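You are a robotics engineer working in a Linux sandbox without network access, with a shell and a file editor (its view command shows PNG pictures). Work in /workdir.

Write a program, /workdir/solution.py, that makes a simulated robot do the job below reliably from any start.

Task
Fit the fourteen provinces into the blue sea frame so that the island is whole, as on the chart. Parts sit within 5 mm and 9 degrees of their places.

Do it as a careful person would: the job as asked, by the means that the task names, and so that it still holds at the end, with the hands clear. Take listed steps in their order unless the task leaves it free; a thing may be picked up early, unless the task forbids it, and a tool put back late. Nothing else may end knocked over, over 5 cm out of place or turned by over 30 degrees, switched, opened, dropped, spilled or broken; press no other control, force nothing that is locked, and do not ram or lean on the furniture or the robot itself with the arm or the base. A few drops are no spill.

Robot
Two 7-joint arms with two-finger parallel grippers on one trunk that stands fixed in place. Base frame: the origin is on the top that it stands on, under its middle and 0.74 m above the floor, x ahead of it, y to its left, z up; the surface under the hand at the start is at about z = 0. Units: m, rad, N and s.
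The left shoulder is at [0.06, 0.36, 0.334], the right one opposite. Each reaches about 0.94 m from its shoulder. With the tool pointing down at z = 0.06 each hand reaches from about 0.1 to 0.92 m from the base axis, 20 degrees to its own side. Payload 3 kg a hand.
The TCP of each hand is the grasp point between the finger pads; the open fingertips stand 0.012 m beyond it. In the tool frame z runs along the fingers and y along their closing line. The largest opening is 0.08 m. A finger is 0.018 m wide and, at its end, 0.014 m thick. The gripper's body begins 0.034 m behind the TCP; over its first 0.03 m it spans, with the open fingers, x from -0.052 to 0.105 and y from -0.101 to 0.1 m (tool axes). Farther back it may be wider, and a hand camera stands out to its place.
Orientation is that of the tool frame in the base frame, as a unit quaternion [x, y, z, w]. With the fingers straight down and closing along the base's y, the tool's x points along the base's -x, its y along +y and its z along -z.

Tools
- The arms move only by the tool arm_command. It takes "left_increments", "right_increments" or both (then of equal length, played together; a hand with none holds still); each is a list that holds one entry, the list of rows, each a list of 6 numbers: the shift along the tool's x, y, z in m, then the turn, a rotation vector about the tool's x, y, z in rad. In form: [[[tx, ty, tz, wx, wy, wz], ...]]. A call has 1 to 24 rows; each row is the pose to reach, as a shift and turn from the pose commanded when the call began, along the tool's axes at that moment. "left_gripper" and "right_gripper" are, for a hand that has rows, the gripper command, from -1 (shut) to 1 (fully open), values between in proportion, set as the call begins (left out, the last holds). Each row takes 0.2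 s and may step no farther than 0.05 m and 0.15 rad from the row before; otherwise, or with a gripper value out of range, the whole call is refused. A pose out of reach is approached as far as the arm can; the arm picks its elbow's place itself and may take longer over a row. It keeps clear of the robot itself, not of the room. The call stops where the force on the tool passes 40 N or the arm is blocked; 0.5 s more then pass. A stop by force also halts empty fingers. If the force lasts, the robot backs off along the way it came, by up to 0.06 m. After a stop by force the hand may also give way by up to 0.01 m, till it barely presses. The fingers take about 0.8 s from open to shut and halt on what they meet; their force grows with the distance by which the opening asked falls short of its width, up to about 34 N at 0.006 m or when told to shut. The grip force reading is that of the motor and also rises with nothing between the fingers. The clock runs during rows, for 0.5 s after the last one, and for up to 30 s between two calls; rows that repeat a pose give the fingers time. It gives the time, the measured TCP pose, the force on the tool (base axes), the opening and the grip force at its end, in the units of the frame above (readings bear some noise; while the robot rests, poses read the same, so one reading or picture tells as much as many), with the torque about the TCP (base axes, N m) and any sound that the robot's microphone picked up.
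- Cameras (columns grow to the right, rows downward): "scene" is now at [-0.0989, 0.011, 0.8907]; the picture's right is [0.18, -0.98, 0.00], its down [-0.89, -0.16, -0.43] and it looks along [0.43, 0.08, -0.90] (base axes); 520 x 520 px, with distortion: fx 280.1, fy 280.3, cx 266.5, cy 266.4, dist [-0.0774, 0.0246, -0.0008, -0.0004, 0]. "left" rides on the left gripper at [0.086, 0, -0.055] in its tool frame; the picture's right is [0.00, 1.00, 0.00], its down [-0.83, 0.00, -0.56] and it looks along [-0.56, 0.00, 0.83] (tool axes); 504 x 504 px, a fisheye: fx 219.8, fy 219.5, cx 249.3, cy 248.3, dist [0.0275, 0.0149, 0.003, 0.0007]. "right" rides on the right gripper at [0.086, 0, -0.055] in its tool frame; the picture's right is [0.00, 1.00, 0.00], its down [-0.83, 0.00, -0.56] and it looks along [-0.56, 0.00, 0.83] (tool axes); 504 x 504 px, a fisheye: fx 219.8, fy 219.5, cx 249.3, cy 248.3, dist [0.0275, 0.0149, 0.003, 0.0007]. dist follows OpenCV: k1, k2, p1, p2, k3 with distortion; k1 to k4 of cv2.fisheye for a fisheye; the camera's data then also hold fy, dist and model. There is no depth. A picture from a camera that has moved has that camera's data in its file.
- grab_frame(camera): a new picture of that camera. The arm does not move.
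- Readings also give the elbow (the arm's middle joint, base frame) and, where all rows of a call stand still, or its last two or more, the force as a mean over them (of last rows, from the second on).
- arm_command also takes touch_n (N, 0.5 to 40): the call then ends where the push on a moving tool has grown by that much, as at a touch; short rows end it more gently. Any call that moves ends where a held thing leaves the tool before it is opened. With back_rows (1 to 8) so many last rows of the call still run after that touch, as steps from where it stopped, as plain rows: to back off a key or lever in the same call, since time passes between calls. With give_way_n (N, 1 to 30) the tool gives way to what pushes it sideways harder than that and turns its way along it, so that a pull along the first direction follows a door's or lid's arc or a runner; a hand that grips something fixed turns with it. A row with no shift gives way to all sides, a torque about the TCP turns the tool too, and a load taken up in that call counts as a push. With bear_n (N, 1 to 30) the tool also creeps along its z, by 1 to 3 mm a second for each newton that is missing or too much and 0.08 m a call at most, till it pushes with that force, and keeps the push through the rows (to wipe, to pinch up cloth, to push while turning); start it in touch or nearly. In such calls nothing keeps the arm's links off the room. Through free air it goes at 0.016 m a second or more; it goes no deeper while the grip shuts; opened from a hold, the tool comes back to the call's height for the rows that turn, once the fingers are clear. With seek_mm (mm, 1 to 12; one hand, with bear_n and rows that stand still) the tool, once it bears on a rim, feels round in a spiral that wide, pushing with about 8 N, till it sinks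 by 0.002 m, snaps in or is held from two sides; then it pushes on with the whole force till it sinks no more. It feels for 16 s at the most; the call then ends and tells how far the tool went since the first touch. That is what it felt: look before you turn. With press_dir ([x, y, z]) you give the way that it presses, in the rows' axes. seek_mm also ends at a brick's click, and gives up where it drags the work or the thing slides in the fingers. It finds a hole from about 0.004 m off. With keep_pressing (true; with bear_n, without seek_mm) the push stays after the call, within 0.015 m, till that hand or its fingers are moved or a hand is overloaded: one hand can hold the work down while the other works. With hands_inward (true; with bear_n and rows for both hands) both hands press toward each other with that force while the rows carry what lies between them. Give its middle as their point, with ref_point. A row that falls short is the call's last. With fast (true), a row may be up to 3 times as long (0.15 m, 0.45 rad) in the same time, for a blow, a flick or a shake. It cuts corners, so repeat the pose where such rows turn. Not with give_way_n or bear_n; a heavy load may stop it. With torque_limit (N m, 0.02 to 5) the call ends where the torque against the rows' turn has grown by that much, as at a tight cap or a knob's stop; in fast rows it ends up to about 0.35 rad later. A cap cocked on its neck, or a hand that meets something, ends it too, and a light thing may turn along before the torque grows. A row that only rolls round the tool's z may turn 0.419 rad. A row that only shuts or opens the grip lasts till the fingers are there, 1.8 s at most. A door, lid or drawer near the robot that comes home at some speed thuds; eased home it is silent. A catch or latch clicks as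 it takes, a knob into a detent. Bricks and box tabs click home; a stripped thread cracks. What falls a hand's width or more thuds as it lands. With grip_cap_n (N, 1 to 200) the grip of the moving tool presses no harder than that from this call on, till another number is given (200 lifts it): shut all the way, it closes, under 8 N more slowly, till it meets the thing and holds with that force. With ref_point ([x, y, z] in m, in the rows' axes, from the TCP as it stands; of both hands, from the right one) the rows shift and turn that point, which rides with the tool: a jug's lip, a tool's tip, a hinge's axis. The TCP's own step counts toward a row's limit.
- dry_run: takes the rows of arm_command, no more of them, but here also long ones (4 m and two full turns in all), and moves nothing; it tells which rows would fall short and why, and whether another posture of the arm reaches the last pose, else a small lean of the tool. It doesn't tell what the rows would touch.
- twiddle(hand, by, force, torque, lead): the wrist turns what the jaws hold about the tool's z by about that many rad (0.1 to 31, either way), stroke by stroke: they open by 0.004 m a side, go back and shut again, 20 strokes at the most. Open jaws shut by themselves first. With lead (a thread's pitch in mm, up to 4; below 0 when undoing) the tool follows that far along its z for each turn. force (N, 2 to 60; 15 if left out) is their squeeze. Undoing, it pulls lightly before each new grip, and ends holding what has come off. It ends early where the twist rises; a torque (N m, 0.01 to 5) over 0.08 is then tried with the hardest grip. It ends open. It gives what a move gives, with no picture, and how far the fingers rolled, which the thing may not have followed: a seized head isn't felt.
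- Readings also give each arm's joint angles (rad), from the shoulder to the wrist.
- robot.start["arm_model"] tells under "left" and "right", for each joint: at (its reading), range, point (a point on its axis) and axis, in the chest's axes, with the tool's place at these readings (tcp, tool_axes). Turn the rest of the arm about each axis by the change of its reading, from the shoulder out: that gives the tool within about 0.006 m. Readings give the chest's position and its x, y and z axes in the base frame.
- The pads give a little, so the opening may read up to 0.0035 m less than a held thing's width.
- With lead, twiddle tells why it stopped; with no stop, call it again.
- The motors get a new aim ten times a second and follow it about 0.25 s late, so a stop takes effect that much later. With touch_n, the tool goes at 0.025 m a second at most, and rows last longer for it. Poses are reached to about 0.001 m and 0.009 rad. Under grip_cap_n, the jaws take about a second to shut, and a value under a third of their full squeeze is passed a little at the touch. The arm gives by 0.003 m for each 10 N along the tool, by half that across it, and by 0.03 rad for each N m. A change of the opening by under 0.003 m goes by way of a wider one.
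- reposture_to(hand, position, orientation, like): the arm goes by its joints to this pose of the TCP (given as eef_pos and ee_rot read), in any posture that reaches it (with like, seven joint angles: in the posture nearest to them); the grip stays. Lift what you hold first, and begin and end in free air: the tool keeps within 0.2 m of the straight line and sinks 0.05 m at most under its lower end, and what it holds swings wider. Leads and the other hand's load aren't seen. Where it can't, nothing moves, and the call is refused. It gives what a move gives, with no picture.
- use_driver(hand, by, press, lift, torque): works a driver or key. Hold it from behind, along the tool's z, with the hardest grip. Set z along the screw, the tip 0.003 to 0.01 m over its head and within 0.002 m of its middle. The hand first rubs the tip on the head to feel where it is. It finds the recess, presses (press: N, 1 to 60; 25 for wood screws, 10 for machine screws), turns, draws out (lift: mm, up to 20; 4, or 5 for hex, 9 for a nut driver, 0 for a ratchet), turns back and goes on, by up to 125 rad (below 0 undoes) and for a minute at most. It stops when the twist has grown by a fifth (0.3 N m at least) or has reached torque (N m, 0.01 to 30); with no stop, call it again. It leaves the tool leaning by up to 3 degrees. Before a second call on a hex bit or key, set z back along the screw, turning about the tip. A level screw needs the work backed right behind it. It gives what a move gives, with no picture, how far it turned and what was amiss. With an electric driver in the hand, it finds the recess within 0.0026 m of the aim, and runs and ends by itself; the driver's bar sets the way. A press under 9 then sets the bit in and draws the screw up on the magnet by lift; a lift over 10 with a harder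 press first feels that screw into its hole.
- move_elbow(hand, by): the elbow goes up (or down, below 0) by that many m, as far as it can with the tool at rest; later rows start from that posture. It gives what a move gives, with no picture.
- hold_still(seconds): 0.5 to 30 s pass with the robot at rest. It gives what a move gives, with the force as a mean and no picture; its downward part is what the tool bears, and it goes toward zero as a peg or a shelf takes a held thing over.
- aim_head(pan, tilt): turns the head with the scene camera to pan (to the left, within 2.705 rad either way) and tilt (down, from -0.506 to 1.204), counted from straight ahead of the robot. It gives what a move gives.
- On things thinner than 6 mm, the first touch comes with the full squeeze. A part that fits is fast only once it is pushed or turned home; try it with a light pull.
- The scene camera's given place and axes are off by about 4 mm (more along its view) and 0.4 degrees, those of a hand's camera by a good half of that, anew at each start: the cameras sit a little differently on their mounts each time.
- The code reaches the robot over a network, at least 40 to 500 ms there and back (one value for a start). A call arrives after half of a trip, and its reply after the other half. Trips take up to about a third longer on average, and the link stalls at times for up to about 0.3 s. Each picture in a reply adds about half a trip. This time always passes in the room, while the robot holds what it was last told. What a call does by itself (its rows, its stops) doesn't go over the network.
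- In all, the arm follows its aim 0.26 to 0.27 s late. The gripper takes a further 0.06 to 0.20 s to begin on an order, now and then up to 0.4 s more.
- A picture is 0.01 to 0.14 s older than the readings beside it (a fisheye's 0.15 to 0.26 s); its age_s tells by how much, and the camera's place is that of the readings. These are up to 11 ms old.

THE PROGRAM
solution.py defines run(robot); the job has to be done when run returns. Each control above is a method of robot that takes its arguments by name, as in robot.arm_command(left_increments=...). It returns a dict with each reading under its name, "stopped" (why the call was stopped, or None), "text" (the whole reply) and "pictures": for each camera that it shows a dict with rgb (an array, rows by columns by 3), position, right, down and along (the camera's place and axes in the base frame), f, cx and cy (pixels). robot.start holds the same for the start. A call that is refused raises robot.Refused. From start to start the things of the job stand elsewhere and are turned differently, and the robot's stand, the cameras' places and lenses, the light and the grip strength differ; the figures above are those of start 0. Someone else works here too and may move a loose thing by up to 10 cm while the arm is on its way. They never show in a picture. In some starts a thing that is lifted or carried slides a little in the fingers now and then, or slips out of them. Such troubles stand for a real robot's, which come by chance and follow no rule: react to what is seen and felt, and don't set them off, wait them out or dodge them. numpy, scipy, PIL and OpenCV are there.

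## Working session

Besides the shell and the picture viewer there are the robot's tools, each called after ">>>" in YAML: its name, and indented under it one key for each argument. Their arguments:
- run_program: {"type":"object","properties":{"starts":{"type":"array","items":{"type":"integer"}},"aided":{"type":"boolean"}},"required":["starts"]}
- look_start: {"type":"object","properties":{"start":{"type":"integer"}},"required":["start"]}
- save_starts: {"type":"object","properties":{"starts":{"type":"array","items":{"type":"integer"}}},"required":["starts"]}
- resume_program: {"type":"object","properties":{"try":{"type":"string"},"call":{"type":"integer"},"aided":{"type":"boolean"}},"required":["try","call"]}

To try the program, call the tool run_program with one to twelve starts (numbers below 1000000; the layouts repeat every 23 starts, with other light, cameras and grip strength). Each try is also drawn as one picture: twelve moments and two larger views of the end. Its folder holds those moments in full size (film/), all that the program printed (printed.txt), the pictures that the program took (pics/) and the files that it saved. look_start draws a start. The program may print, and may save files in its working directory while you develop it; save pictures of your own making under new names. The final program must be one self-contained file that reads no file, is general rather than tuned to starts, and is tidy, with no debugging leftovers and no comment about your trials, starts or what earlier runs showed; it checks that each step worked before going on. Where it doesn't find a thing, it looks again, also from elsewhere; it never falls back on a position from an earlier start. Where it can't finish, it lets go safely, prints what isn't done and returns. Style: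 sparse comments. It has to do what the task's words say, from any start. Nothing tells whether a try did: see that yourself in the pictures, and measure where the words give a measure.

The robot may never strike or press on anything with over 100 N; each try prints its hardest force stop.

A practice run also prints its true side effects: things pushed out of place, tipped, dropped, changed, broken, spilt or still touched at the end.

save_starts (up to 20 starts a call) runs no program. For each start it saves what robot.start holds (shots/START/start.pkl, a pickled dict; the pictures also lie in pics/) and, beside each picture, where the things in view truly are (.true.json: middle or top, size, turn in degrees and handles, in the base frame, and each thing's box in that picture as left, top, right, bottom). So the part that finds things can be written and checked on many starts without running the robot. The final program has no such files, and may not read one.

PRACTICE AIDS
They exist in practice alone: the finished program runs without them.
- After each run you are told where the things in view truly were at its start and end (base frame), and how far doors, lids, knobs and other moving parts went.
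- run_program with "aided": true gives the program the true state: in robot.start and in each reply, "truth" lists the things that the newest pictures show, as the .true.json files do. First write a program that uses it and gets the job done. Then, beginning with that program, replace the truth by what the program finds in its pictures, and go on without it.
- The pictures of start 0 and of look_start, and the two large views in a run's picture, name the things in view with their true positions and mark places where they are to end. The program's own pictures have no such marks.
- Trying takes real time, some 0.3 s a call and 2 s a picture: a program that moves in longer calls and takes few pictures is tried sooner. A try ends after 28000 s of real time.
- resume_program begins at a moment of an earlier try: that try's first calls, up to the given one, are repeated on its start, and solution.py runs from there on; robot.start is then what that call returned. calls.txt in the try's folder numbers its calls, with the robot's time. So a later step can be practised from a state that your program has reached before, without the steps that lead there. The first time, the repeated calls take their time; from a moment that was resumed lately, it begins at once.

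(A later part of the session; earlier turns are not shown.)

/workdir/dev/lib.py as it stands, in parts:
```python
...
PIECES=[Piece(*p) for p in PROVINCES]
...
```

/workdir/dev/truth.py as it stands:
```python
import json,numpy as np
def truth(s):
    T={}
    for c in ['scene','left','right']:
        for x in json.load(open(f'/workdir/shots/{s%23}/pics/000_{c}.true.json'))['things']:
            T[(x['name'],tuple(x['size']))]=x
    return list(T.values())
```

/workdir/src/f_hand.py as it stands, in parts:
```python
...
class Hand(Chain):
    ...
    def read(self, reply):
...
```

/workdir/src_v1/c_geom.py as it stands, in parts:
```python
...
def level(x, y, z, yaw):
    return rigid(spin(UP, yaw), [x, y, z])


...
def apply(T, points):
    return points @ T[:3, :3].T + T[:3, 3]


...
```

>>> run_program:
  starts: [0]
  aided: true

```text
start 0: the program ran to its end; ended at 599 s after 521 calls; force stops 0; side effects: none; picture: runs/012_start0/film.png
truly, at the start (base frame, m): blue sea frame middle [0.337, 0.09, 0.009], turned -90.0 degrees; yellow province piece middle [0.228, 0.284, 0.014], turned -177.0 degrees; green province piece middle [0.518, 0.516, 0.014], turned -78.0 degrees; pink province piece middle [0.543, -0.209, 0.014], turned 102.0 degrees; orange province piece middle [0.116, 0.044, 0.014], turned -129.0 degrees; purple province piece middle [0.49, 0.114, 0.014], turned 157.0 degrees; red province piece middle [0.442, 0.288, 0.014], turned -69.0 degrees; teal province piece middle [0.572, 0.387, 0.014], turned -130.0 degrees; yellow province piece middle [0.15, -0.12, 0.014], turned -112.0 degrees; green province piece middle [0.236, -0.263, 0.014], turned -82.0 degrees; pink province piece middle [0.235, 0.429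, 0.014], turned -116.0 degrees; orange province piece middle [0.49, 0.198, 0.014], turned 90.0 degrees; red province piece middle [0.112, 0.22, 0.014], turned 35.0 degrees; purple province piece middle [0.434, -0.268, 0.014], turned -47.0 degrees; teal province piece middle [0.286, -0.108, 0.014], turned 176.0 degrees; island chart middle [0.641, 0.09, 0.133], turned -90.0 degrees
truly, at the end (base frame, m): blue sea frame middle [0.337, 0.09, 0.009], turned -90.0 degrees; yellow province piece middle [0.397, 0.136, 0.025], turned -90.0 degrees; green province piece middle [0.388, 0.082, 0.025], turned -90.0 degrees; pink province piece middle [0.396, 0.025, 0.025], turned -90.0 degrees; orange province piece middle [0.347, 0.18, 0.025], turned -90.0 degrees; purple province piece middle [0.314, 0.129, 0.025], turned -90.0 degrees; red province piece middle [0.355, 0.127, 0.025], turned -90.0 degrees; teal province piece middle [0.331, 0.078, 0.025], turned -90.0 degrees; yellow province piece middle [0.356, 0.051, 0.025], turned -90.0 degrees; green province piece middle [0.357, -0.005, 0.025], turned -91.0 degrees; pink province piece middle [0.294, 0.183, 0.025], turned -90.0 degrees; orange province piece middle [0.278, 0.122, 0.025], turned -89.0 degrees; red province piece middle [0.28, 0.073, 0.025], turned -89.0 degrees; purple province piece middle [0.304, 0.032, 0.025], turned -90.0 degrees; teal province piece middle [0.301, -0.012, 0.025], turned -90.0 degrees
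-2.3]
  575   slid [-0.11 0.29 2.09 | 0.12 0.05 0.19] [-0.2  0.6 -0.1]
  576   floor [0.06 0.58 -0.11 | 0.09 0.16 0.16] [-0.7 -0.8  4.4]
  582   frame share 0.83 moved [0.22 -0.05 0.00 | 0.00 0.00 -0.03]
  582     seat southern orange    0.10 [2.41 -0.96 0.00 | 0.00 0.00 0.32] [2.21 -0.71 0.00 | 0.00 0.00 -0.56]
  582     seat western purple     0.79 [2.40 0.23 0.00 | 0.00 0.00 -0.55] [2.82 0.34 0.00 | 0.00 0.00 -0.43]
  582     seat western orange     0.35 [0.90 0.82 0.00 | 0.00 0.00 -0.42] [0.73 0.77 0.00 | 0.00 0.00 -0.03]
  582     seat south-west pink    0.34 [0.06 0.58 0.00 | 0.00 0.00 0.16] [-0.32 0.66 0.00 | 0.00 0.00 -0.22]
  585   frame share 0.90 moved [0.32 -0.79 0.00 | 0.00 0.00 0.03]
  590   frame share 0.96 moved [-0.36 0.28 0.00 | 0.00 0.00 0.00]
  590 inspect south-east teal    [0.863 0.457] 0.57 [1.65 -1.40 -1.71 | 0.00 0.00 -0.18] [0.86 -1.14 0.00 | 0.00 0.00 -0.08]
  590 inspect eastern purple     [0.872 0.686] 0.44 [1.33 -0.22 -1.08 | 0.00 0.00 -0.01] [0.58 -0.36 0.00 | 0.00 0.00 0.13]
  590 inspect eastern green      [0.878 0.541] 0.56 [1.80 -0.77 -1.56 | 0.00 0.00 -0.22] [0.94 -1.32 0.00 | 0.00 0.00 0.10]
  590 inspect southern red       [0.877 0.823] 0.01 [2.41 0.01 -0.19 | 0.00 0.00 0.38] [1.37 -0.04 0.00 | 0.00 0.00 0.15]
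  590 inspect north-east pink    [0.853 0.878] 0.36 [1.38 -0.72 -1.41 | 0.00 0.00 -1.01] [0.44 -0.10 0.00 | 0.00 0.00 -1.02]
  590 inspect inland yellow      [0.833 0.816] 0.35 [1.74 0.67 -1.41 | 0.00 0.00 -0.13] [0.29 0.26 0.00 | 0.00 0.00 0.18]
  590 inspect inland teal        [0.824 0.774] 0.71 [2.37 -0.16 -0.42 | 0.00 0.00 -0.06] [2.06 0.06 0.00 | 0.00 0.00 -0.06]
  590 inspect northern green     [0.844 0.868] 0.55 [2.01 0.31 -1.29 | 0.00 0.00 -0.72] [1.89 0.04 0.00 | 0.00 0.00 -0.73]
  590 inspect north-west yellow  [0.746 0.823] 0.51 [0.25 0.67 -1.45 | 0.00 0.00 -0.19] [0.45 0.27 0.00 | 0.00 0.00 -0.47]
  590 inspect inland red         [0.786 0.784] 0.03 [2.18 0.63 -2.57 | 0.00 0.00 0.20] [0.99 0.71 0.00 | 0.00 0.00 -0.48]
  590 inspect southern orange    [0.882 0.826] 0.09 [1.06 -1.41 -2.89 | 0.00 0.00 -1.57] [2.41 -0.96 0.00 | 0.00 0.00 0.32]
  590 inspect western purple     [0.83  0.842] 0.66 [2.74 0.18 -0.94 | 0.00 0.00 -0.45] [2.82 0.34 0.00 | 0.00 0.00 -0.43]
  590 inspect western orange     [0.755 0.877] 0.30 [0.64 0.23 -0.97 | 0.00 0.00 -0.65] [0.90 0.82 0.00 | 0.00 0.00 -0.42]
  590 inspect south-west pink    [0.822 0.816] 0.20 [-0.69 -0.23 -0.78 | 0.00 0.00 1.93] [0.06 0.58 0.00 | 0.00 0.00 0.16]
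```

```bash
cd /workdir && grep -v '    seat ' runs/012_start0/printed.txt | cut -c1-220
```

```text
    7 chart [0.544 0.083] -89.31245064584301 0.8105437755584717
    7 frame [0.339 0.086] -90.14479301091984
    7   seen north-west yellow [0.23  0.279] -178 0.51
    7   seen northern green [0.522 0.512] -78 0.66
    7   seen north-east pink [ 0.543 -0.215] 102 0.55
    7   seen southern orange [0.494 0.198] 91 0.71
    7   seen western purple [0.494 0.108] 157 0.73
    7   seen inland red [0.446 0.283] -69 0.59
    7   seen inland teal [0.57  0.385] -131 0.62
   10   seen north-east pink [ 0.54  -0.211] 102 0.79
   10   seen eastern purple [ 0.436 -0.27 ] -48 0.70
   20 survey (0.36, 0.25) [0.26 0.25 0.4 ]
   20   seen inland yellow [ 0.154 -0.124] -111 0.62
   20   seen north-west yellow [0.227 0.279] -177 0.79
   20   seen south-west pink [0.236 0.423] -116 0.80
   20   seen western orange [0.117 0.044] -129 0.53
   20   seen southern red [0.113 0.217] 35 0.72
   20   seen inland red [0.444 0.283] -69 0.60
   20   seen south-east teal [ 0.288 -0.111] 176 0.56
   26 survey (0.36, 0.52) [0.272 0.472 0.399]
   32 survey (0.36, 0) [0.273 0.049 0.399]
   32   seen eastern green [ 0.233 -0.268] -82 0.72
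   32   seen western orange [0.115 0.042] -130 0.82
   49   frame share 0.46 moved [-0.01 -2.39 0.00 | 0.00 0.00 0.01]
   49 calibrated left 4 [   1.052    1.406   -2.173    6.088    4.583   -2.437   -0.145 -281.04   -95.01 ] [0.337 0.09 ] -89.66988562344379
   80   frame share 0.63 moved [-0.96 -0.32 0.00 | 0.00 0.00 -0.28]
   80 calibrated right 4 [ -0.201   0.76    1.154   2.227  -2.622   1.737   0.189 -16.885 106.289] [0.337 0.09 ] -90.05426162938602
   80 == south-east teal left direct 1.69 lean 0.00 width 0.014 [ 1.121  0.424 -0.     2.305  0.     0.413 -0.003]
   99   locate 0.80 1.00 [2.13 -2.74 0.00 | 0.00 0.00 0.71] [ 0.286 -0.108  0.008]
  104   grip [0.74 -0.50 0.10 | 0.28 0.23 0.09] [0.70 -0.63 0.00 | -0.26 0.02 0.09] 0.0126 of 0.0140
  110   load 0.89 gap 0.0126 [0.47 -0.88 -0.00 | -0.00 0.00 0.40] [0.36 -0.91 0.17 | 0.00 -0.20 0.43]
  110   frame share 0.98 moved [-0.52 -0.11 0.00 | 0.00 0.00 0.43]
  110   play 2.83 [-2.42 2.37 0.00 | 0.00 0.00 -0.19] [0.75 -0.14 0.00 | 0.00 0.00 -0.00]
  113   load 1.00 gap 0.0126 [-0.25 -0.15 0.00 | -0.00 -0.00 -0.29] [-0.28 -0.13 0.03 | -0.00 0.40 -0.15]
  113   frame share 0.95 moved [-0.01 -0.30 0.00 | 0.00 0.00 -0.00]
  114   above [-0.10 0.16 8.40 | -0.02 -0.02 0.14]
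  116   IN after 0 [-0.10 0.36 3.80 | -0.02 -0.02 0.14] [ 0.  -1.4 -0.6]
  116   slid [-0.59 0.16 1.50 | -0.02 -0.02 -0.04] [ 0.2  0.  -0.1]
  117   floor [-0.58 0.36 -0.40 | -0.02 -0.02 -0.04] [ 0.1 -0.1  1. ]
  123   frame share 0.91 moved [0.04 -0.04 0.00 | 0.00 0.00 0.01]
  123 == eastern purple left direct 1.83 lean 0.00 width 0.014 [ 1.033  0.924 -0.     1.361  0.     0.857  1.511]
  129   locate 0.84 0.99 [0.39 0.63 0.00 | 0.00 0.00 0.39] [ 0.437 -0.27   0.008]
  133   grip [-0.63 -0.45 0.40 | -0.14 0.08 0.05] [-0.68 -0.36 0.30 | -0.14 0.08 0.05] 0.0121 of 0.0140
  140   load 0.76 gap 0.0121 [1.31 -0.72 -0.00 | 0.00 0.00 -0.25] [0.49 -0.94 0.82 | 0.00 1.52 -0.37]
  140   frame share 0.94 moved [0.17 0.61 0.00 | 0.00 0.00 -0.05]
  140   play 2.36 [-2.28 2.59 0.00 | 0.00 0.00 -0.36] [0.14 -1.10 0.00 | 0.00 0.00 -0.73]
  142   load 0.88 gap 0.0121 [-0.54 -0.11 0.00 | -0.00 -0.00 -0.00] [-0.94 -0.20 0.41 | 0.00 0.80 -0.04]
  142   frame share 0.92 moved [0.27 -0.03 0.00 | 0.00 0.00 -0.01]
  144   above [-0.36 -0.18 9.20 | 0.06 -0.04 0.23]
  145   IN after 0 [-0.36 -0.18 3.80 | 0.06 -0.04 0.23] [-0.8  0.1  0.4]
  146   slid [-0.32 0.99 1.70 | 0.06 -0.04 0.13] [ 0.   0.2 -0.3]
  147   floor [0.06 0.60 -0.30 | 0.07 0.07 0.13] [-0.8  0.   1.6]
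  153   frame share 0.92 moved [-0.17 -0.13 0.00 | 0.00 0.00 0.01]
  153 == eastern green left direct 1.56 lean 0.00 width 0.014 [ 1.302  0.69  -0.     1.801  0.     0.65  -0.921]
  157   locate 0.87 0.97 [-3.54 0.62 0.00 | 0.00 0.00 0.59] [ 0.233 -0.264  0.008]
  162   grip [-0.03 0.32 0.50 | 0.05 -0.10 0.00] [0.05 0.26 0.50 | 0.05 -0.10 0.00] 0.0126 of 0.0140
  167   load 0.81 gap 0.0126 [0.02 0.41 0.00 | -0.00 -0.00 0.12] [0.53 0.41 -0.78 | -0.00 0.90 -0.12]
  167   frame share 0.87 moved [-0.02 -0.47 0.00 | 0.00 0.00 -0.04]
  167   play 1.03 [-4.04 4.50 0.00 | 0.00 0.00 1.87] [0.93 -1.26 0.00 | 0.00 0.00 0.07]
  170   load 0.75 gap 0.0126 [-0.15 0.36 0.00 | 0.00 0.00 -0.02] [0.30 0.19 -0.50 | -0.00 -0.16 0.03]
  170   frame share 0.94 moved [0.10 0.14 0.00 | 0.00 0.00 -0.00]
  171   above [0.54 -0.41 8.50 | 0.11 0.04 -0.03]
  173   IN after 0 [0.55 -0.11 4.00 | 0.11 0.04 0.08] [-0.5 -0.5  0.3]
  174   slid [0.27 0.03 1.50 | 0.11 0.04 0.03] [ 1.5  1.3 -1.6]
  174   floor [0.05 0.03 0.10 | 0.07 0.14 -0.08] [0.5 3.8 2.4]
  180   frame share 0.95 moved [0.22 -0.17 0.00 | 0.00 0.00 -0.00]
  180 == southern red left direct 5.00 lean 0.64 width 0.014 [ 1.272  0.013 -0.051  2.987 -0.004  0.842 -0.002]
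  188   locate 0.67 0.99 [0.44 4.42 0.00 | 0.00 0.00 0.92] [0.111 0.221 0.008]
  192   grip [-0.17 -0.66 -0.70 | 0.19 -0.08 -0.20] [-0.27 -0.60 -0.78 | -0.05 -0.12 -0.01] 0.0123 of 0.0140
  202   load 0.58 gap 0.0123 [-1.58 -0.22 1.36 | -0.00 -3.36 -0.75] [-1.58 -0.22 1.36 | -0.00 -3.36 -0.75]
  202   frame share 0.90 moved [0.20 0.63 0.00 | 0.00 0.00 0.07]
  202   play 2.11 [-4.50 0.81 0.00 | 0.00 0.00 -1.87] [0.69 -0.68 0.00 | 0.00 0.00 0.32]
  204   load 0.86 gap 0.0123 [0.89 -0.36 0.52 | 0.00 3.07 -0.64] [0.89 -0.36 0.52 | 0.00 3.07 -0.64]
  204   frame share 0.91 moved [-0.04 0.14 0.00 | 0.00 0.00 -0.02]
  206   above [0.27 -0.21 8.96 | -0.03 -0.04 0.08]
  207   IN after 0 [0.47 0.14 3.47 | 0.11 -0.10 0.18] [ 1.1 -0.4  0.9]
  208   slid [0.09 0.50 2.46 | 0.00 0.01 -0.24] [1.3 2.2 1.4]
  209   floor [0.04 1.17 1.49 | 0.23 -0.25 0.03] [3.9 3.  6.6]
  215   frame share 0.92 moved [-0.22 -0.03 0.00 | 0.00 0.00 0.03]
  215 == north-east pink right direct 1.60 lean 0.00 width 0.014 [ 0.301  0.388 -0.     2.374  0.     0.38  -0.174]
  232   locate 0.80 0.98 [-0.67 -0.48 0.00 | 0.00 0.00 -0.01] [ 0.541 -0.212  0.008]
  237   grip [0.11 -0.70 -0.30 | -0.08 -0.14 0.11] [-0.07 -0.35 -0.60 | -0.08 -0.14 0.11] 0.0122 of 0.0140
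  247   load 0.65 gap 0.0121 [1.39 -0.24 0.00 | 0.00 -0.00 -0.44] [1.77 -0.43 -0.62 | 0.00 -2.26 0.69]
  247   frame share 0.88 moved [-0.14 -0.78 0.00 | 0.00 0.00 -0.41]
  247   play 1.93 [-3.57 -1.47 0.00 | 0.00 0.00 2.86] [0.88 0.55 0.00 | 0.00 0.00 -1.46]
  249   load 0.78 gap 0.0121 [-0.14 0.14 0.00 | 0.00 0.00 0.06] [0.20 0.00 -0.47 | 0.00 -0.38 0.54]
  249   frame share 0.92 moved [0.21 -0.24 0.00 | 0.00 0.00 -0.07]
  250   above [-0.16 0.59 9.70 | -0.12 0.09 0.03]
  252   IN after 0 [-0.17 0.39 4.50 | -0.12 0.09 0.03] [ 0.4  0.4 -0.4]
  253   slid [-0.25 -0.08 3.10 | -0.13 0.20 0.20] [-1.7 -0.5 -1. ]
  254   floor [-0.22 0.05 0.20 | -0.00 0.10 0.31] [-1.2 -0.4  1.3]
  259   frame share 0.95 moved [0.03 0.31 0.00 | 0.00 0.00 0.00]
  259 == inland yellow left direct 2.11 lean 0.00 width 0.014 [ 0.428  0.599  0.854  2.339 -0.902  0.573  0.32 ]
  281   locate 0.82 0.93 [-0.42 -2.90 0.00 | 0.00 0.00 0.17] [ 0.152 -0.123  0.008]
  286   grip [0.08 0.25 0.20 | -0.16 0.01 0.11] [0.08 0.25 0.00 | -0.16 0.01 0.11] 0.0124 of 0.0140
  291   load 0.73 gap 0.0124 [0.28 0.36 -0.00 | 0.00 -0.00 -0.45] [0.68 0.40 -0.50 | 0.00 -0.11 -0.51]
  291   frame share 0.83 moved [-0.06 0.47 0.00 | 0.00 0.00 0.39]
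  291   play 0.93 [-3.68 -0.95 0.00 | 0.00 0.00 1.16] [1.28 0.15 0.00 | 0.00 0.00 0.08]
  293   load 0.69 gap 0.0124 [0.14 -0.06 0.00 | 0.00 0.00 0.06] [-0.47 -0.14 0.76 | 0.00 0.57 0.25]
  293   frame share 0.83 moved [-0.07 0.18 0.00 | 0.00 0.00 -0.16]
  294   above [-0.01 0.09 9.00 | 0.10 -0.10 0.10]
  296   IN after 0 [0.00 0.35 4.00 | -0.06 -0.12 0.10] [ 0.1 -1.4  1. ]
  297   slid [0.24 0.03 2.30 | -0.06 -0.12 0.20] [ 0.1  0.1 -0.2]
  298   floor [-0.05 0.23 0.00 | -0.06 -0.12 0.20] [-1.1  0.8  2.3]
  304   frame share 0.86 moved [-0.13 -0.43 0.00 | 0.00 0.00 0.13]
  304 == inland teal left direct 2.20 lean 0.00 width 0.014 [-0.049  0.403 -0.     2.346  0.     0.393 -0.765]
  311   locate 0.78 0.99 [-3.34 -3.57 0.00 | 0.00 0.00 0.94] [0.57  0.39  0.008]
  316   grip [-0.24 -0.26 -0.20 | 0.04 0.11 -0.17] [-0.31 -0.34 -0.40 | -0.07 0.15 -0.17] 0.0122 of 0.0140
  326   load 1.00 gap 0.0122 [0.20 -1.05 -0.00 | 0.00 0.00 -0.01] [0.14 -1.03 0.06 | 0.00 0.38 0.12]
  326   frame share 0.86 moved [0.39 0.73 0.00 | 0.00 0.00 0.08]
  326   play 1.23 [-4.50 2.59 0.00 | 0.00 0.00 0.70] [1.54 -0.66 0.00 | 0.00 0.00 0.12]
  328   load 1.00 gap 0.0122 [-0.35 0.21 0.00 | -0.00 0.00 0.20] [-0.44 0.21 0.10 | -0.00 -0.14 0.19]
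  328   frame share 0.87 moved [-0.17 -0.29 0.00 | 0.00 0.00 0.00]
  329   above [0.02 -0.03 9.10 | 0.15 0.16 0.01]
  331   IN after 0 [-0.18 -0.13 3.40 | 0.15 0.16 0.01] [ 1.4 -1.7 -0.9]
  332   slid [0.16 -0.02 1.60 | 0.15 0.16 0.02] [-0.1  0.3  0. ]
  332   floor [0.67 0.27 -0.20 | 0.15 0.16 0.02] [ 0.1 -0.2  2.7]
  338   frame share 0.90 moved [0.17 -0.05 0.00 | 0.00 0.00 0.00]
  338 == northern green left direct 1.76 lean 0.00 width 0.014 [-0.318  0.358 -0.     2.429  0.     0.354  0.93 ]
  346   locate 0.78 0.98 [-6.51 0.67 0.00 | 0.00 0.00 0.43] [0.521 0.519 0.008]
  348   locate 0.84 0.97 [0.04 0.01 0.00 | 0.00 0.00 0.02] [0.521 0.518 0.008]
  352   grip [-0.21 0.06 -0.10 | 0.00 0.00 -0.22] [-0.08 0.13 0.10 | 0.00 0.00 0.03] 0.0127 of 0.0140
  359   load 0.93 gap 0.0127 [0.61 -0.19 0.00 | -0.00 0.00 0.49] [0.53 -0.18 0.09 | -0.00 -0.33 0.53]
  359   frame share 0.87 moved [0.22 -0.03 0.00 | 0.00 0.00 -0.03]
  359   play 1.36 [-4.50 -1.19 0.00 | 0.00 0.00 -1.51] [1.36 0.19 0.00 | 0.00 0.00 -0.28]
  361   load 0.84 gap 0.0127 [0.15 -0.13 0.00 | 0.00 -0.00 -0.04] [0.03 -0.14 0.15 | 0.00 -0.35 0.02]
  361   frame share 0.95 moved [0.19 0.19 0.00 | 0.00 0.00 0.06]
  362   above [-0.22 0.21 9.00 | 0.02 -0.26 -0.06]
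  364   IN after 0 [-0.12 0.11 3.50 | 0.02 -0.26 -0.06] [ 0.7 -0.4  0.5]
  365   slid [-0.22 -0.21 1.60 | 0.06 -0.10 0.14] [-0.3  2.7  0.2]
  365   floor [0.02 -0.02 -0.10 | 0.01 -0.26 -0.02] [-0.8  0.1  1.3]
  371   frame share 0.95 moved [-0.10 -0.10 0.00 | 0.00 0.00 -0.04]
  371 == north-west yellow right direct 1.89 lean -0.25 width 0.014 [ 0.948  0.742  0.355  1.792  0.02   0.611 -1.478]
  393   locate 0.77 1.00 [1.96 -4.24 0.00 | 0.00 0.00 0.21] [0.225 0.283 0.008]
  398   grip [-0.08 0.26 -0.85 | -0.06 0.17 -0.16] [-0.17 0.30 -0.83 | -0.06 0.17 -0.16] 0.0122 of 0.0140
  405   load 0.67 gap 0.0122 [0.59 0.30 0.00 | 0.00 0.00 -0.90] [0.13 0.39 0.30 | 0.00 0.47 -1.33]
  405   frame share 0.90 moved [-0.19 -0.46 0.00 | 0.00 0.00 -0.36]
  405   play 1.29 [0.06 -3.28 0.00 | 0.00 0.00 2.03] [1.05 0.87 0.00 | 0.00 0.00 -0.52]
  407   load 0.91 gap 0.0122 [0.22 -0.26 0.00 | 0.00 0.00 0.37] [-0.33 -0.23 0.41 | -0.00 0.26 -0.34]
  407   frame share 0.95 moved [0.39 -0.51 0.00 | 0.00 0.00 -0.02]
  409   above [0.13 -0.18 9.40 | 0.14 0.01 0.23]
  410   IN after 0 [-0.18 -0.47 5.00 | 0.14 0.01 0.23] [ 0.8 -0.4  0.3]
  411   slid [-0.16 -0.62 2.60 | -0.04 -0.04 -0.03] [-2.6  0.   0. ]
  412   floor [-0.18 -0.39 0.50 | 0.06 0.02 -0.03] [-0.6 -0.3 -0.9]
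  418   frame share 0.84 moved [-0.46 0.15 0.00 | 0.00 0.00 -0.01]
  418 == inland red right direct 0.86 lean 0.00 width 0.014 [ 1.032  0.98  -0.     1.256  0.     0.905 -2.732]
  421   locate 0.73 0.88 [-3.94 0.77 0.00 | 0.00 0.00 0.51] [0.444 0.287 0.008]
  426   grip [0.29 -0.46 -0.40 | -0.11 -0.04 0.21] [-0.15 -0.03 -0.50 | -0.14 0.07 0.21] 0.0122 of 0.0140
  431   load 0.56 gap 0.0122 [0.65 0.12 0.00 | -0.00 -0.00 0.36] [1.30 0.18 -0.82 | 0.00 -1.04 0.95]
  431   frame share 0.89 moved [-0.01 0.16 0.00 | 0.00 0.00 0.04]
  431   play 1.67 [-1.53 -2.91 0.00 | 0.00 0.00 -1.44] [0.88 1.38 0.00 | 0.00 0.00 -0.13]
  433   load 0.83 gap 0.0122 [0.52 -0.02 -0.63 | 0.00 2.63 0.17] [0.52 -0.02 -0.63 | 0.00 2.63 0.17]
  433   frame share 0.82 moved [-0.09 0.11 0.00 | 0.00 0.00 -0.01]
  434   above [0.32 -0.21 8.61 | -0.02 0.20 0.06]
  436   IN after 0 [0.11 -0.01 3.01 | -0.02 0.20 0.06] [-1.5  0.4 -1. ]
  437   slid [0.21 -0.30 1.91 | -0.03 0.23 -0.09] [-1.9 -0.6  0.5]
  438   floor [0.04 -0.67 0.01 | 0.10 0.13 -0.09] [-0.7 -0.6  2.3]
  444   frame share 0.90 moved [0.15 -0.22 0.00 | 0.00 0.00 0.00]
  444 == southern orange right direct 1.87 lean 0.00 width 0.014 [ 0.91   0.837 -0.     1.525  0.     0.78   0.63 ]
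  450   locate 0.80 0.98 [3.78 1.45 0.00 | 0.00 0.00 -0.59] [0.492 0.201 0.008]
  454   grip [0.15 -0.50 -0.10 | 0.11 0.02 0.14] [0.15 -0.50 -0.20 | 0.00 0.00 0.14] 0.0125 of 0.0140
  462   load 0.73 gap 0.0125 [1.21 -0.72 0.00 | 0.00 -0.00 -0.11] [1.43 -0.71 -0.25 | 0.00 0.55 0.08]
  462   frame share 0.65 moved [-0.15 0.35 0.00 | 0.00 0.00 -0.10]
  462   play 2.24 [-3.72 3.08 0.00 | 0.00 0.00 0.48] [2.17 -0.91 0.00 | 0.00 0.00 0.28]
  464   load 0.68 gap 0.0125 [-0.03 0.12 0.00 | 0.00 0.00 0.04] [-0.16 0.18 0.10 | -0.00 0.30 0.12]
  464   frame share 0.78 moved [0.12 0.20 0.00 | 0.00 0.00 0.04]
  465   above [0.42 -0.15 8.30 | -0.10 -0.13 -0.15]
  467   IN after 0 [0.22 -0.12 3.40 | 0.01 -0.11 -0.15] [0.3 1.6 1.1]
  468   slid [0.43 -0.13 2.00 | 0.01 -0.11 0.05] [ 0.4  0.6 -0.9]
  468   floor [0.24 -0.06 -0.30 | -0.10 -0.13 0.05] [0.2 0.2 1. ]
  474   frame share 0.82 moved [-0.15 -0.06 0.00 | 0.00 0.00 -0.01]
  474 == western purple right direct 1.35 lean 0.00 width 0.014 [ 0.823  0.661 -0.     1.857  0.     0.624  0.696]
  480   locate 0.77 1.00 [3.00 -2.40 0.00 | 0.00 0.00 -0.23] [0.492 0.111 0.008]
  485   grip [0.03 0.09 -0.10 | -0.01 0.11 0.31] [-0.14 -0.13 0.20 | -0.01 0.11 -0.03] 0.0122 of 0.0140
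  490   load 0.88 gap 0.0122 [0.91 0.08 -0.00 | -0.00 -0.00 0.51] [1.18 0.11 -0.42 | -0.00 0.62 0.59]
  490   frame share 0.89 moved [0.05 -0.04 0.00 | 0.00 0.00 0.02]
  490   play 1.06 [-1.08 -0.22 0.00 | 0.00 0.00 -0.21] [2.20 0.17 0.00 | 0.00 0.00 0.04]
  493   load 1.00 gap 0.0122 [0.07 -0.08 0.00 | 0.00 0.00 -0.49] [-0.32 -0.13 0.47 | 0.00 0.14 -0.34]
  493   frame share 0.84 moved [-0.27 -0.22 0.00 | 0.00 0.00 -0.15]
  494   above [0.37 -0.07 8.50 | -0.07 -0.15 0.15]
  496   IN after 0 [-0.05 -0.25 3.70 | -0.01 -0.05 0.15] [ 1.3  0.3 -0.5]
  496   slid [0.09 0.46 1.60 | -0.07 -0.15 -0.10] [-0.3  0.4 -0.3]
  497   floor [-0.01 0.36 -0.30 | -0.07 -0.15 -0.10] [ 0.  -0.6  2.3]
  503   frame share 0.88 moved [0.09 0.52 0.00 | 0.00 0.00 0.07]
  503 == western orange right direct 2.57 lean -0.25 width 0.014 [ 0.345  0.472  0.944  2.527 -0.493  0.626 -2.3  ]
  510   locate 0.78 1.00 [-1.79 -3.80 0.00 | 0.00 0.00 0.28] [0.113 0.046 0.008]
  514   grip [-0.20 0.17 -0.20 | 0.12 0.14 0.04] [-0.25 0.24 -0.09 | 0.12 0.14 0.04] 0.0123 of 0.0140
  520   load 0.72 gap 0.0123 [-0.17 0.07 0.00 | 0.00 0.00 1.30] [-0.42 0.00 -0.01 | 0.00 1.03 0.55]
  520   frame share 0.94 moved [0.64 -0.24 0.00 | 0.00 0.00 0.03]
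  520   play 0.84 [-0.16 -2.28 0.00 | 0.00 0.00 2.86] [0.59 1.44 0.00 | 0.00 0.00 -0.71]
  522   load 0.83 gap 0.0123 [-0.24 0.04 0.00 | 0.00 -0.00 -0.44] [-0.32 -0.07 -0.26 | 0.00 1.48 -1.13]
  522   frame share 0.90 moved [0.26 -0.19 0.00 | 0.00 0.00 -0.09]
  523   above [-0.59 -0.14 8.70 | -0.03 0.14 0.04]
  524   IN after 0 [-0.27 0.35 3.60 | -0.02 0.13 -0.04] [0.2 0.5 0.3]
  525   slid [-0.30 -0.56 1.60 | -0.06 -0.04 -0.07] [-2.4 -0.5  1. ]
  526   floor [-0.33 -0.39 1.10 | -0.15 0.05 0.00] [-3.3  0.2  3.1]
  532   frame share 0.86 moved [-0.21 0.19 0.00 | 0.00 0.00 0.05]
  532 == south-west pink left direct 4.51 lean 0.48 width 0.014 [ 1.568  0.283 -1.63   3.016  0.389  0.697 -0.444]
  556   locate 0.67 1.00 [-4.17 -3.43 0.00 | 0.00 0.00 0.47] [0.235 0.429 0.008]
  561   grip [-0.39 0.56 -0.05 | -0.00 -0.27 -0.25] [-0.41 -0.64 -0.06 | -0.23 -0.27 0.16] 0.0122 of 0.0140
  569   load 0.44 gap 0.0122 [0.02 -1.16 0.00 | 0.00 -0.00 0.09] [0.16 -1.22 -0.41 | 0.00 0.60 -0.00]
  569   frame share 0.85 moved [-0.84 1.03 0.00 | 0.00 0.00 0.44]
  569   play 0.98 [1.20 0.11 0.00 | 0.00 0.00 0.16] [0.00 0.00 0.00 | 0.00 0.00 0.00]
  571   load 0.57 gap 0.0122 [0.02 -0.11 -0.00 | -0.00 -0.00 0.31] [0.23 -0.13 -0.42 | 0.00 0.87 0.27]
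  571   frame share 0.86 moved [-0.14 0.02 0.00 | 0.00 0.00 0.03]
  573   above [-0.61 1.11 9.08 | 0.22 0.10 0.14]
  574   IN after 0 [-0.30 0.78 4.29 | 0.12 0.05 0.03] [-0.7  1.7 -2.3]
  575   slid [-0.11 0.29 2.09 | 0.12 0.05 0.19] [-0.2  0.6 -0.1]
  576   floor [0.06 0.58 -0.11 | 0.09 0.16 0.16] [-0.7 -0.8  4.4]
  582   frame share 0.83 moved [0.22 -0.05 0.00 | 0.00 0.00 -0.03]
  585   frame share 0.90 moved [0.32 -0.79 0.00 | 0.00 0.00 0.03]
  590   frame share 0.96 moved [-0.36 0.28 0.00 | 0.00 0.00 0.00]
  590 inspect south-east teal    [0.863 0.457] 0.57 [1.65 -1.40 -1.71 | 0.00 0.00 -0.18] [0.86 -1.14 0.00 | 0.00 0.00 -0.08]
  590 inspect eastern purple     [0.872 0.686] 0.44 [1.33 -0.22 -1.08 | 0.00 0.00 -0.01] [0.58 -0.36 0.00 | 0.00 0.00 0.13]
  590 inspect eastern green      [0.878 0.541] 0.56 [1.80 -0.77 -1.56 | 0.00 0.00 -0.22] [0.94 -1.32 0.00 | 0.00 0.00 0.10]
  590 inspect southern red       [0.877 0.823] 0.01 [2.41 0.01 -0.19 | 0.00 0.00 0.38] [1.37 -0.04 0.00 | 0.00 0.00 0.15]
  590 inspect north-east pink    [0.853 0.878] 0.36 [1.38 -0.72 -1.41 | 0.00 0.00 -1.01] [0.44 -0.10 0.00 | 0.00 0.00 -1.02]
  590 inspect inland yellow      [0.833 0.816] 0.35 [1.74 0.67 -1.41 | 0.00 0.00 -0.13] [0.29 0.26 0.00 | 0.00 0.00 0.18]
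  590 inspect inland teal        [0.824 0.774] 0.71 [2.37 -0.16 -0.42 | 0.00 0.00 -0.06] [2.06 0.06 0.00 | 0.00 0.00 -0.06]
  590 inspect northern green     [0.844 0.868] 0.55 [2.01 0.31 -1.29 | 0.00 0.00 -0.72] [1.89 0.04 0.00 | 0.00 0.00 -0.73]
  590 inspect north-west yellow  [0.746 0.823] 0.51 [0.25 0.67 -1.45 | 0.00 0.00 -0.19] [0.45 0.27 0.00 | 0.00 0.00 -0.47]
  590 inspect inland red         [0.786 0.784] 0.03 [2.18 0.63 -2.57 | 0.00 0.00 0.20] [0.99 0.71 0.00 | 0.00 0.00 -0.48]
  590 inspect southern orange    [0.882 0.826] 0.09 [1.06 -1.41 -2.89 | 0.00 0.00 -1.57] [2.41 -0.96 0.00 | 0.00 0.00 0.32]
  590 inspect western purple     [0.83  0.842] 0.66 [2.74 0.18 -0.94 | 0.00 0.00 -0.45] [2.82 0.34 0.00 | 0.00 0.00 -0.43]
  590 inspect western orange     [0.755 0.877] 0.30 [0.64 0.23 -0.97 | 0.00 0.00 -0.65] [0.90 0.82 0.00 | 0.00 0.00 -0.42]
  590 inspect south-west pink    [0.822 0.816] 0.20 [-0.69 -0.23 -0.78 | 0.00 0.00 1.93] [0.06 0.58 0.00 | 0.00 0.00 0.16]
```

View /workdir/runs/012_start0/film.png

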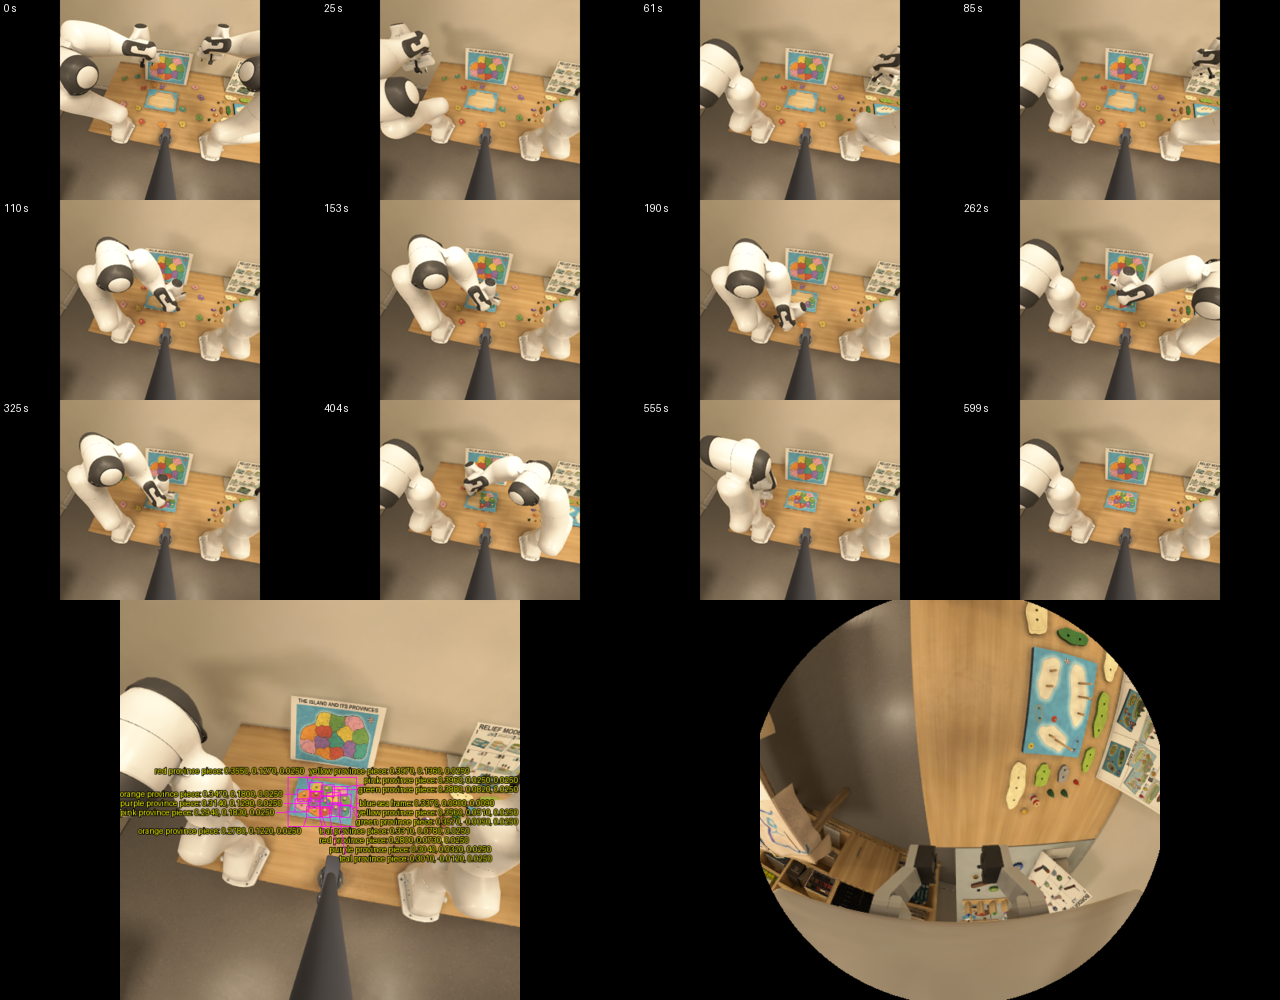

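```bash
cd /workdir && ls runs/012_start0 runs/012_start0/film | head -60; ls runs/012_start0/pics | tail -8; du -sh runs; df -h . | tail -1; cat dev/t13.py; cat start0/pics/000_scene.json; head -c 1500 shots/0/pics/000_scene.true.json
```

```text
runs/012_start0:
calls.txt
film
film.png
log.pkl
pics
printed.txt
solution.py

runs/012_start0/film:
00_0s.png
01_25s.png
02_61s.png
03_85s.png
04_110s.png
05_153s.png
06_190s.png
07_262s.png
08_325s.png
09_404s.png
10_555s.png
11_599s.png
556_left.json
556_left.png
559_left.json
559_left.png
563_left.json
563_left.png
566_left.json
566_left.png
332M	runs
/dev/vda        252G  1.8G   80G   3% /
exec(open('/workdir/dev/lib.py').read())
from PIL import Image
def layout(s):
    T=truth(s)
    f=[x for x in T if 'frame' in x['name']]
    F=level(*f[0]['centre'][:2],RIM,np.radians(f[0]['yaw'])) if f else None
    c=[x for x in T if 'chart' in x['name']]
    C=level(*c[0]['centre'][:2],0,np.radians(c[0]['yaw']))@level(0,-0.0965,0,0) if c else None
    return F,C,dict((p.name,T_) for p,T_ in (true_pose(x) for x in T if 'province piece' in x['name']))
if __name__=='__main__':
  ims=[]
  for s in map(int,sys.argv[1:]):
    F,C,P=layout(s); im=np.full((600,800,3),255,np.uint8); k=700
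    px=lambda p:np.int32(np.stack([(0.8-p[...,1])*k,(0.76-p[...,0])*k],-1))
    def poly(T,o,c): cv2.polylines(im,[px(apply(T,np.c_[o,0*o[:,0]]))],True,c,1,cv2.LINE_AA)
    for o in SEA: poly(F,o,(0,120,255))
    for p in PIECES:
        poly(F@p.home,p.outlines[0],(200,200,200)); cv2.circle(im,px((F@p.home)[:3,3]),4,(150,150,150))
        if p.name in P: poly(P[p.name],p.outlines[0],tuple(int(v*.8) for v in PAL[p.colour])); cv2.circle(im,px(P[p.name][:3,3]),5,(0,0,0))
    for y in(.36,-.36):
        for r in (.086,.132,.155): cv2.circle(im,px(np.array([.06,y])),int(r*k),(0,0,0) if r<.1 else (255,150,150))
    cv2.circle(im,px(np.zeros(2)),int(.036*k),(0,0,0))
    if C is not None: poly(C,np.array([[-.21,0],[.21,0],[.21,.193],[-.21,.193]]),(0,0,0))
    cv2.putText(im,f'{s} {len(P)}',(5,20),0,.7,(0,0,0)); ims.append(im)
  Image.fromarray(np.vstack([np.hstack(ims[i:i+2]) for i in range(0,len(ims),2)])).save('dev/m0.png')
{"position": [-0.0989, 0.011, 0.8907], "right": [0.1766, -0.9843, 0.0], "down": [-0.8867, -0.1591, -0.4342], "along": [0.4273, 0.0767, -0.9008], "f": 280.1, "cx": 266.5, "cy": 266.4, "fy": 280.3, "dist": [-0.0774, 0.0246, -0.0008, -0.0004, 0], "model": "radial", "age_s": 0.026}{"time_s": 0.0, "things": [{"name": "blue sea frame", "centre": [0.337, 0.09, 0.009], "size": [0.28, 0.2, 0.018], "yaw": -90.0, "tilt": 0, "foot_top_z": [0.0, 0.018], "box": [218, 230, 307, 294]}, {"name": "yellow province piece", "centre": [0.228, 0.284, 0.014], "size": [0.056, 0.051, 0.027], "yaw": -177.0, "tilt": 0, "foot_top_z": [0.0, 0.027], "box": [197, 273, 210, 289]}, {"name": "green province piece", "centre": [0.518, 0.516, 0.014], "size": [0.059, 0.061, 0.027], "yaw": -78.0, "tilt": 0, "foot_top_z": [0.0, 0.027], "box": [160, 199, 175, 212]}, {"name": "pink province piece",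 "centre": [0.543, -0.209, 0.014], "size": [0.07, 0.049, 0.027], "yaw": 102.0, "tilt": 0, "foot_top_z": [0.0, 0.027], "box": [342, 221, 360, 233]}, {"name": "orange province piece", "centre": [0.116, 0.044, 0.014], "size": [0.064, 0.063, 0.027], "yaw": -129.0, "tilt": 0, "foot_top_z": [0.0, 0.027], "box": [253, 317, 276, 335]}, {"name": "purple province piece", "centre": [0.49, 0.114, 0.014], "size": [0.059, 0.053, 0.027], "yaw": 157.0, "tilt": 0, "foot_top_z": [0.0, 0.027], "box": [259, 218, 274, 231]}, {"name": "red province piece", "centre": [0.442, 0.288, 0.014], "size": [0.062, 0.049, 0.027], "yaw": -69.0, "tilt": 0, "foot_top_z": [0.0, 0.027], "box": [210, 223, 226, 234]}, {"name": "teal province piece", "centre": [0.572, 0.387, 0.014], "size": [0.063, 0.062, 0.027], "yaw": -130.0, "tilt": 0, "foot_top_z": [0.0, 0.027], "box": [193, 192, 208, 205]}, {"name": "yellow province piece", "centre"
```

```bash
cd /workdir && cat > dev/chk.py <<'EOF'
# usage: chk.py "fx fy fyaw; x y yaw; ..." (14 pieces in the order of the truth list; mm, degrees)
exec(open('/workdir/dev/lib.py').read())
ORDER=['north-west yellow','northern green','north-east pink','western orange','western purple','inland red','inland teal','inland yellow','eastern green','south-west pink','southern orange','southern red','eastern purple','south-east teal']
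for arg in sys.argv[1:]:
    rows=[list(map(float,r.split())) for r in arg.split(';')]
    F=level(rows[0][0]/1e3,rows[0][1]/1e3,0,np.radians(rows[0][2])); got=[];want=[]
    for n,r in zip(ORDER,rows[1:]):
        p=[p for p in PIECES if p.name==n][0]; o=p.outlines[0]; mid=(o.max(0)+o.min(0))/2
        want.append(apply(F@p.home,np.r_[mid,0])[:2]*1e3); got.append(r[:2])
    d=(np.array(got)-want)@F[:2,:2]
    print('worst %.1f mm'%np.linalg.norm(d,axis=1).max(),' '.join('%.1f,%.1f'%tuple(v) for v in d))
EOF
python3 dev/chk.py "337 90 -90;397 136;388 82;396 25;347 180;314 129;355 127;331 78;356 51;357 -5;294 183;278 122;280 73;304 32;301 -12"
grep '    seat ' runs/012_start0/printed.txt | cut -c1-200 | awk '{print}' | head -70
```

```text
worst 2.8 mm 0.3,0.9 1.8,0.7 0.6,-0.8 1.4,0.8 2.5,1.3 1.3,1.2 2.1,-0.2 1.2,0.8 1.2,-0.3 -0.4,0.8 2.3,0.4 1.9,0.2 0.9,-0.1 0.5,-1.2
  123     seat south-east teal    0.49 [0.16 0.21 0.00 | 0.00 0.00 -0.05] [0.60 -0.35 0.00 | 0.00 0.00 -0.09]
  153     seat south-east teal    0.44 [0.60 -0.35 0.00 | 0.00 0.00 -0.09] [0.86 -0.31 0.00 | 0.00 0.00 -0.22]
  153     seat eastern purple     0.55 [0.21 -0.50 0.00 | 0.00 0.00 -0.59] [0.07 -0.74 0.00 | 0.00 0.00 -0.75]
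  180     seat south-east teal    0.68 [0.60 -0.35 0.00 | 0.00 0.00 -0.09] [0.86 -1.14 0.00 | 0.00 0.00 -0.08]
  180     seat eastern purple     0.59 [0.07 -0.74 0.00 | 0.00 0.00 -0.75] [0.08 -0.72 0.00 | 0.00 0.00 -0.75]
  180     seat eastern green      0.47 [0.98 -1.23 0.00 | 0.00 0.00 -0.00] [0.87 -1.42 0.00 | 0.00 0.00 -0.00]
  215     seat eastern purple     0.57 [0.08 -0.72 0.00 | 0.00 0.00 -0.75] [0.13 -0.64 0.00 | 0.00 0.00 -0.28]
  215     seat southern red       0.47 [0.73 0.49 0.00 | 0.00 0.00 0.36] [0.85 -0.20 0.00 | 0.00 0.00 0.24]
  259     seat eastern green      0.79 [0.87 -1.42 0.00 | 0.00 0.00 -0.00] [0.49 -1.07 0.00 | 0.00 0.00 -0.12]
  259     seat north-east pink    0.55 [0.66 0.61 0.00 | 0.00 0.00 -1.15] [0.40 0.11 0.00 | 0.00 0.00 -1.16]
  304     seat eastern purple     0.57 [0.13 -0.64 0.00 | 0.00 0.00 -0.28] [0.58 -0.36 0.00 | 0.00 0.00 0.13]
  304     seat eastern green      0.75 [0.49 -1.07 0.00 | 0.00 0.00 -0.12] [0.94 -1.32 0.00 | 0.00 0.00 0.10]
  304     seat southern red       0.60 [0.85 -0.20 0.00 | 0.00 0.00 0.24] [1.37 -0.04 0.00 | 0.00 0.00 0.15]
  304     seat north-east pink    0.47 [0.40 0.11 0.00 | 0.00 0.00 -1.16] [0.44 -0.10 0.00 | 0.00 0.00 -1.02]
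  304     seat inland yellow      0.56 [1.23 0.38 0.00 | 0.00 0.00 0.28] [0.75 0.38 0.00 | 0.00 0.00 0.36]
  338     seat eastern purple     0.40 [0.58 -0.36 0.00 | 0.00 0.00 0.13] [0.63 -0.54 0.00 | 0.00 0.00 -0.03]
  338     seat southern red       0.28 [1.37 -0.04 0.00 | 0.00 0.00 0.15] [0.66 -0.33 0.00 | 0.00 0.00 -0.20]
  338     seat inland yellow      0.51 [0.75 0.38 0.00 | 0.00 0.00 0.36] [0.29 0.26 0.00 | 0.00 0.00 0.18]
  338     seat inland teal        0.69 [2.20 -0.39 0.00 | 0.00 0.00 0.14] [1.73 -0.68 0.00 | 0.00 0.00 0.20]
  371     seat north-east pink    0.36 [0.44 -0.10 0.00 | 0.00 0.00 -1.02] [0.86 -0.79 0.00 | 0.00 0.00 -0.59]
  371     seat inland yellow      0.34 [0.29 0.26 0.00 | 0.00 0.00 0.18] [0.54 -0.35 0.00 | 0.00 0.00 0.04]
  371     seat inland teal        0.78 [1.73 -0.68 0.00 | 0.00 0.00 0.20] [1.95 -0.95 0.00 | 0.00 0.00 0.07]
  371     seat northern green     0.66 [1.37 0.17 0.00 | 0.00 0.00 -0.29] [1.86 0.00 0.00 | 0.00 0.00 -0.53]
  418     seat northern green     0.51 [1.86 0.00 0.00 | 0.00 0.00 -0.53] [2.76 -0.80 0.00 | 0.00 0.00 -0.66]
  418     seat north-west yellow  0.41 [0.86 0.49 0.00 | 0.00 0.00 -0.55] [1.49 -0.04 0.00 | 0.00 0.00 -0.61]
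  444     seat inland yellow      0.29 [0.29 0.26 0.00 | 0.00 0.00 0.18] [1.40 0.48 0.00 | 0.00 0.00 -0.93]
  444     seat inland teal        0.84 [1.95 -0.95 0.00 | 0.00 0.00 0.07] [1.50 -0.30 0.00 | 0.00 0.00 -0.02]
  444     seat northern green     0.53 [2.76 -0.80 0.00 | 0.00 0.00 -0.66] [1.89 0.04 0.00 | 0.00 0.00 -0.73]
  444     seat north-west yellow  0.52 [0.86 0.49 0.00 | 0.00 0.00 -0.55] [0.45 0.27 0.00 | 0.00 0.00 -0.47]
  444     seat inland red         0.20 [0.93 0.72 0.00 | 0.00 0.00 -0.22] [1.22 0.75 0.00 | 0.00 0.00 0.14]
  474     seat southern red       0.02 [1.37 -0.04 0.00 | 0.00 0.00 0.15] [1.53 0.07 0.00 | 0.00 0.00 0.15]
  474     seat inland teal        0.69 [1.50 -0.30 0.00 | 0.00 0.00 -0.02] [1.58 -0.41 0.00 | 0.00 0.00 0.09]
  474     seat inland red         0.65 [0.93 0.72 0.00 | 0.00 0.00 -0.22] [0.99 0.71 0.00 | 0.00 0.00 -0.48]
  474     seat southern orange    0.40 [2.41 -0.96 0.00 | 0.00 0.00 0.32] [1.99 -0.26 0.00 | 0.00 0.00 0.27]
  503     seat southern red       0.00 [1.37 -0.04 0.00 | 0.00 0.00 0.15] [1.37 -0.04 0.00 | 0.00 0.00 0.15]
  503     seat inland teal        0.70 [1.58 -0.41 0.00 | 0.00 0.00 0.09] [2.06 0.06 0.00 | 0.00 0.00 -0.06]
  503     seat inland red         0.40 [0.99 0.71 0.00 | 0.00 0.00 -0.48] [0.87 0.92 0.00 | 0.00 0.00 -0.94]
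  503     seat southern orange    0.02 [2.41 -0.96 0.00 | 0.00 0.00 0.32] [2.65 -0.93 0.00 | 0.00 0.00 0.23]
  503     seat western purple     0.74 [2.19 0.53 0.00 | 0.00 0.00 -0.06] [2.61 0.55 0.00 | 0.00 0.00 -0.13]
  532     seat north-west yellow  0.27 [0.45 0.27 0.00 | 0.00 0.00 -0.47] [0.62 0.70 0.00 | 0.00 0.00 0.27]
  532     seat inland red         0.10 [0.99 0.71 0.00 | 0.00 0.00 -0.48] [3.04 0.80 0.00 | 0.00 0.00 -0.50]
  532     seat western purple     0.82 [2.61 0.55 0.00 | 0.00 0.00 -0.13] [2.40 0.23 0.00 | 0.00 0.00 -0.55]
  532     seat western orange     0.48 [0.26 1.06 0.00 | 0.00 0.00 -0.70] [0.90 0.82 0.00 | 0.00 0.00 -0.42]
  582     seat southern orange    0.10 [2.41 -0.96 0.00 | 0.00 0.00 0.32] [2.21 -0.71 0.00 | 0.00 0.00 -0.56]
  582     seat western purple     0.79 [2.40 0.23 0.00 | 0.00 0.00 -0.55] [2.82 0.34 0.00 | 0.00 0.00 -0.43]
  582     seat western orange     0.35 [0.90 0.82 0.00 | 0.00 0.00 -0.42] [0.73 0.77 0.00 | 0.00 0.00 -0.03]
  582     seat south-west pink    0.34 [0.06 0.58 0.00 | 0.00 0.00 0.16] [-0.32 0.66 0.00 | 0.00 0.00 -0.22]
```

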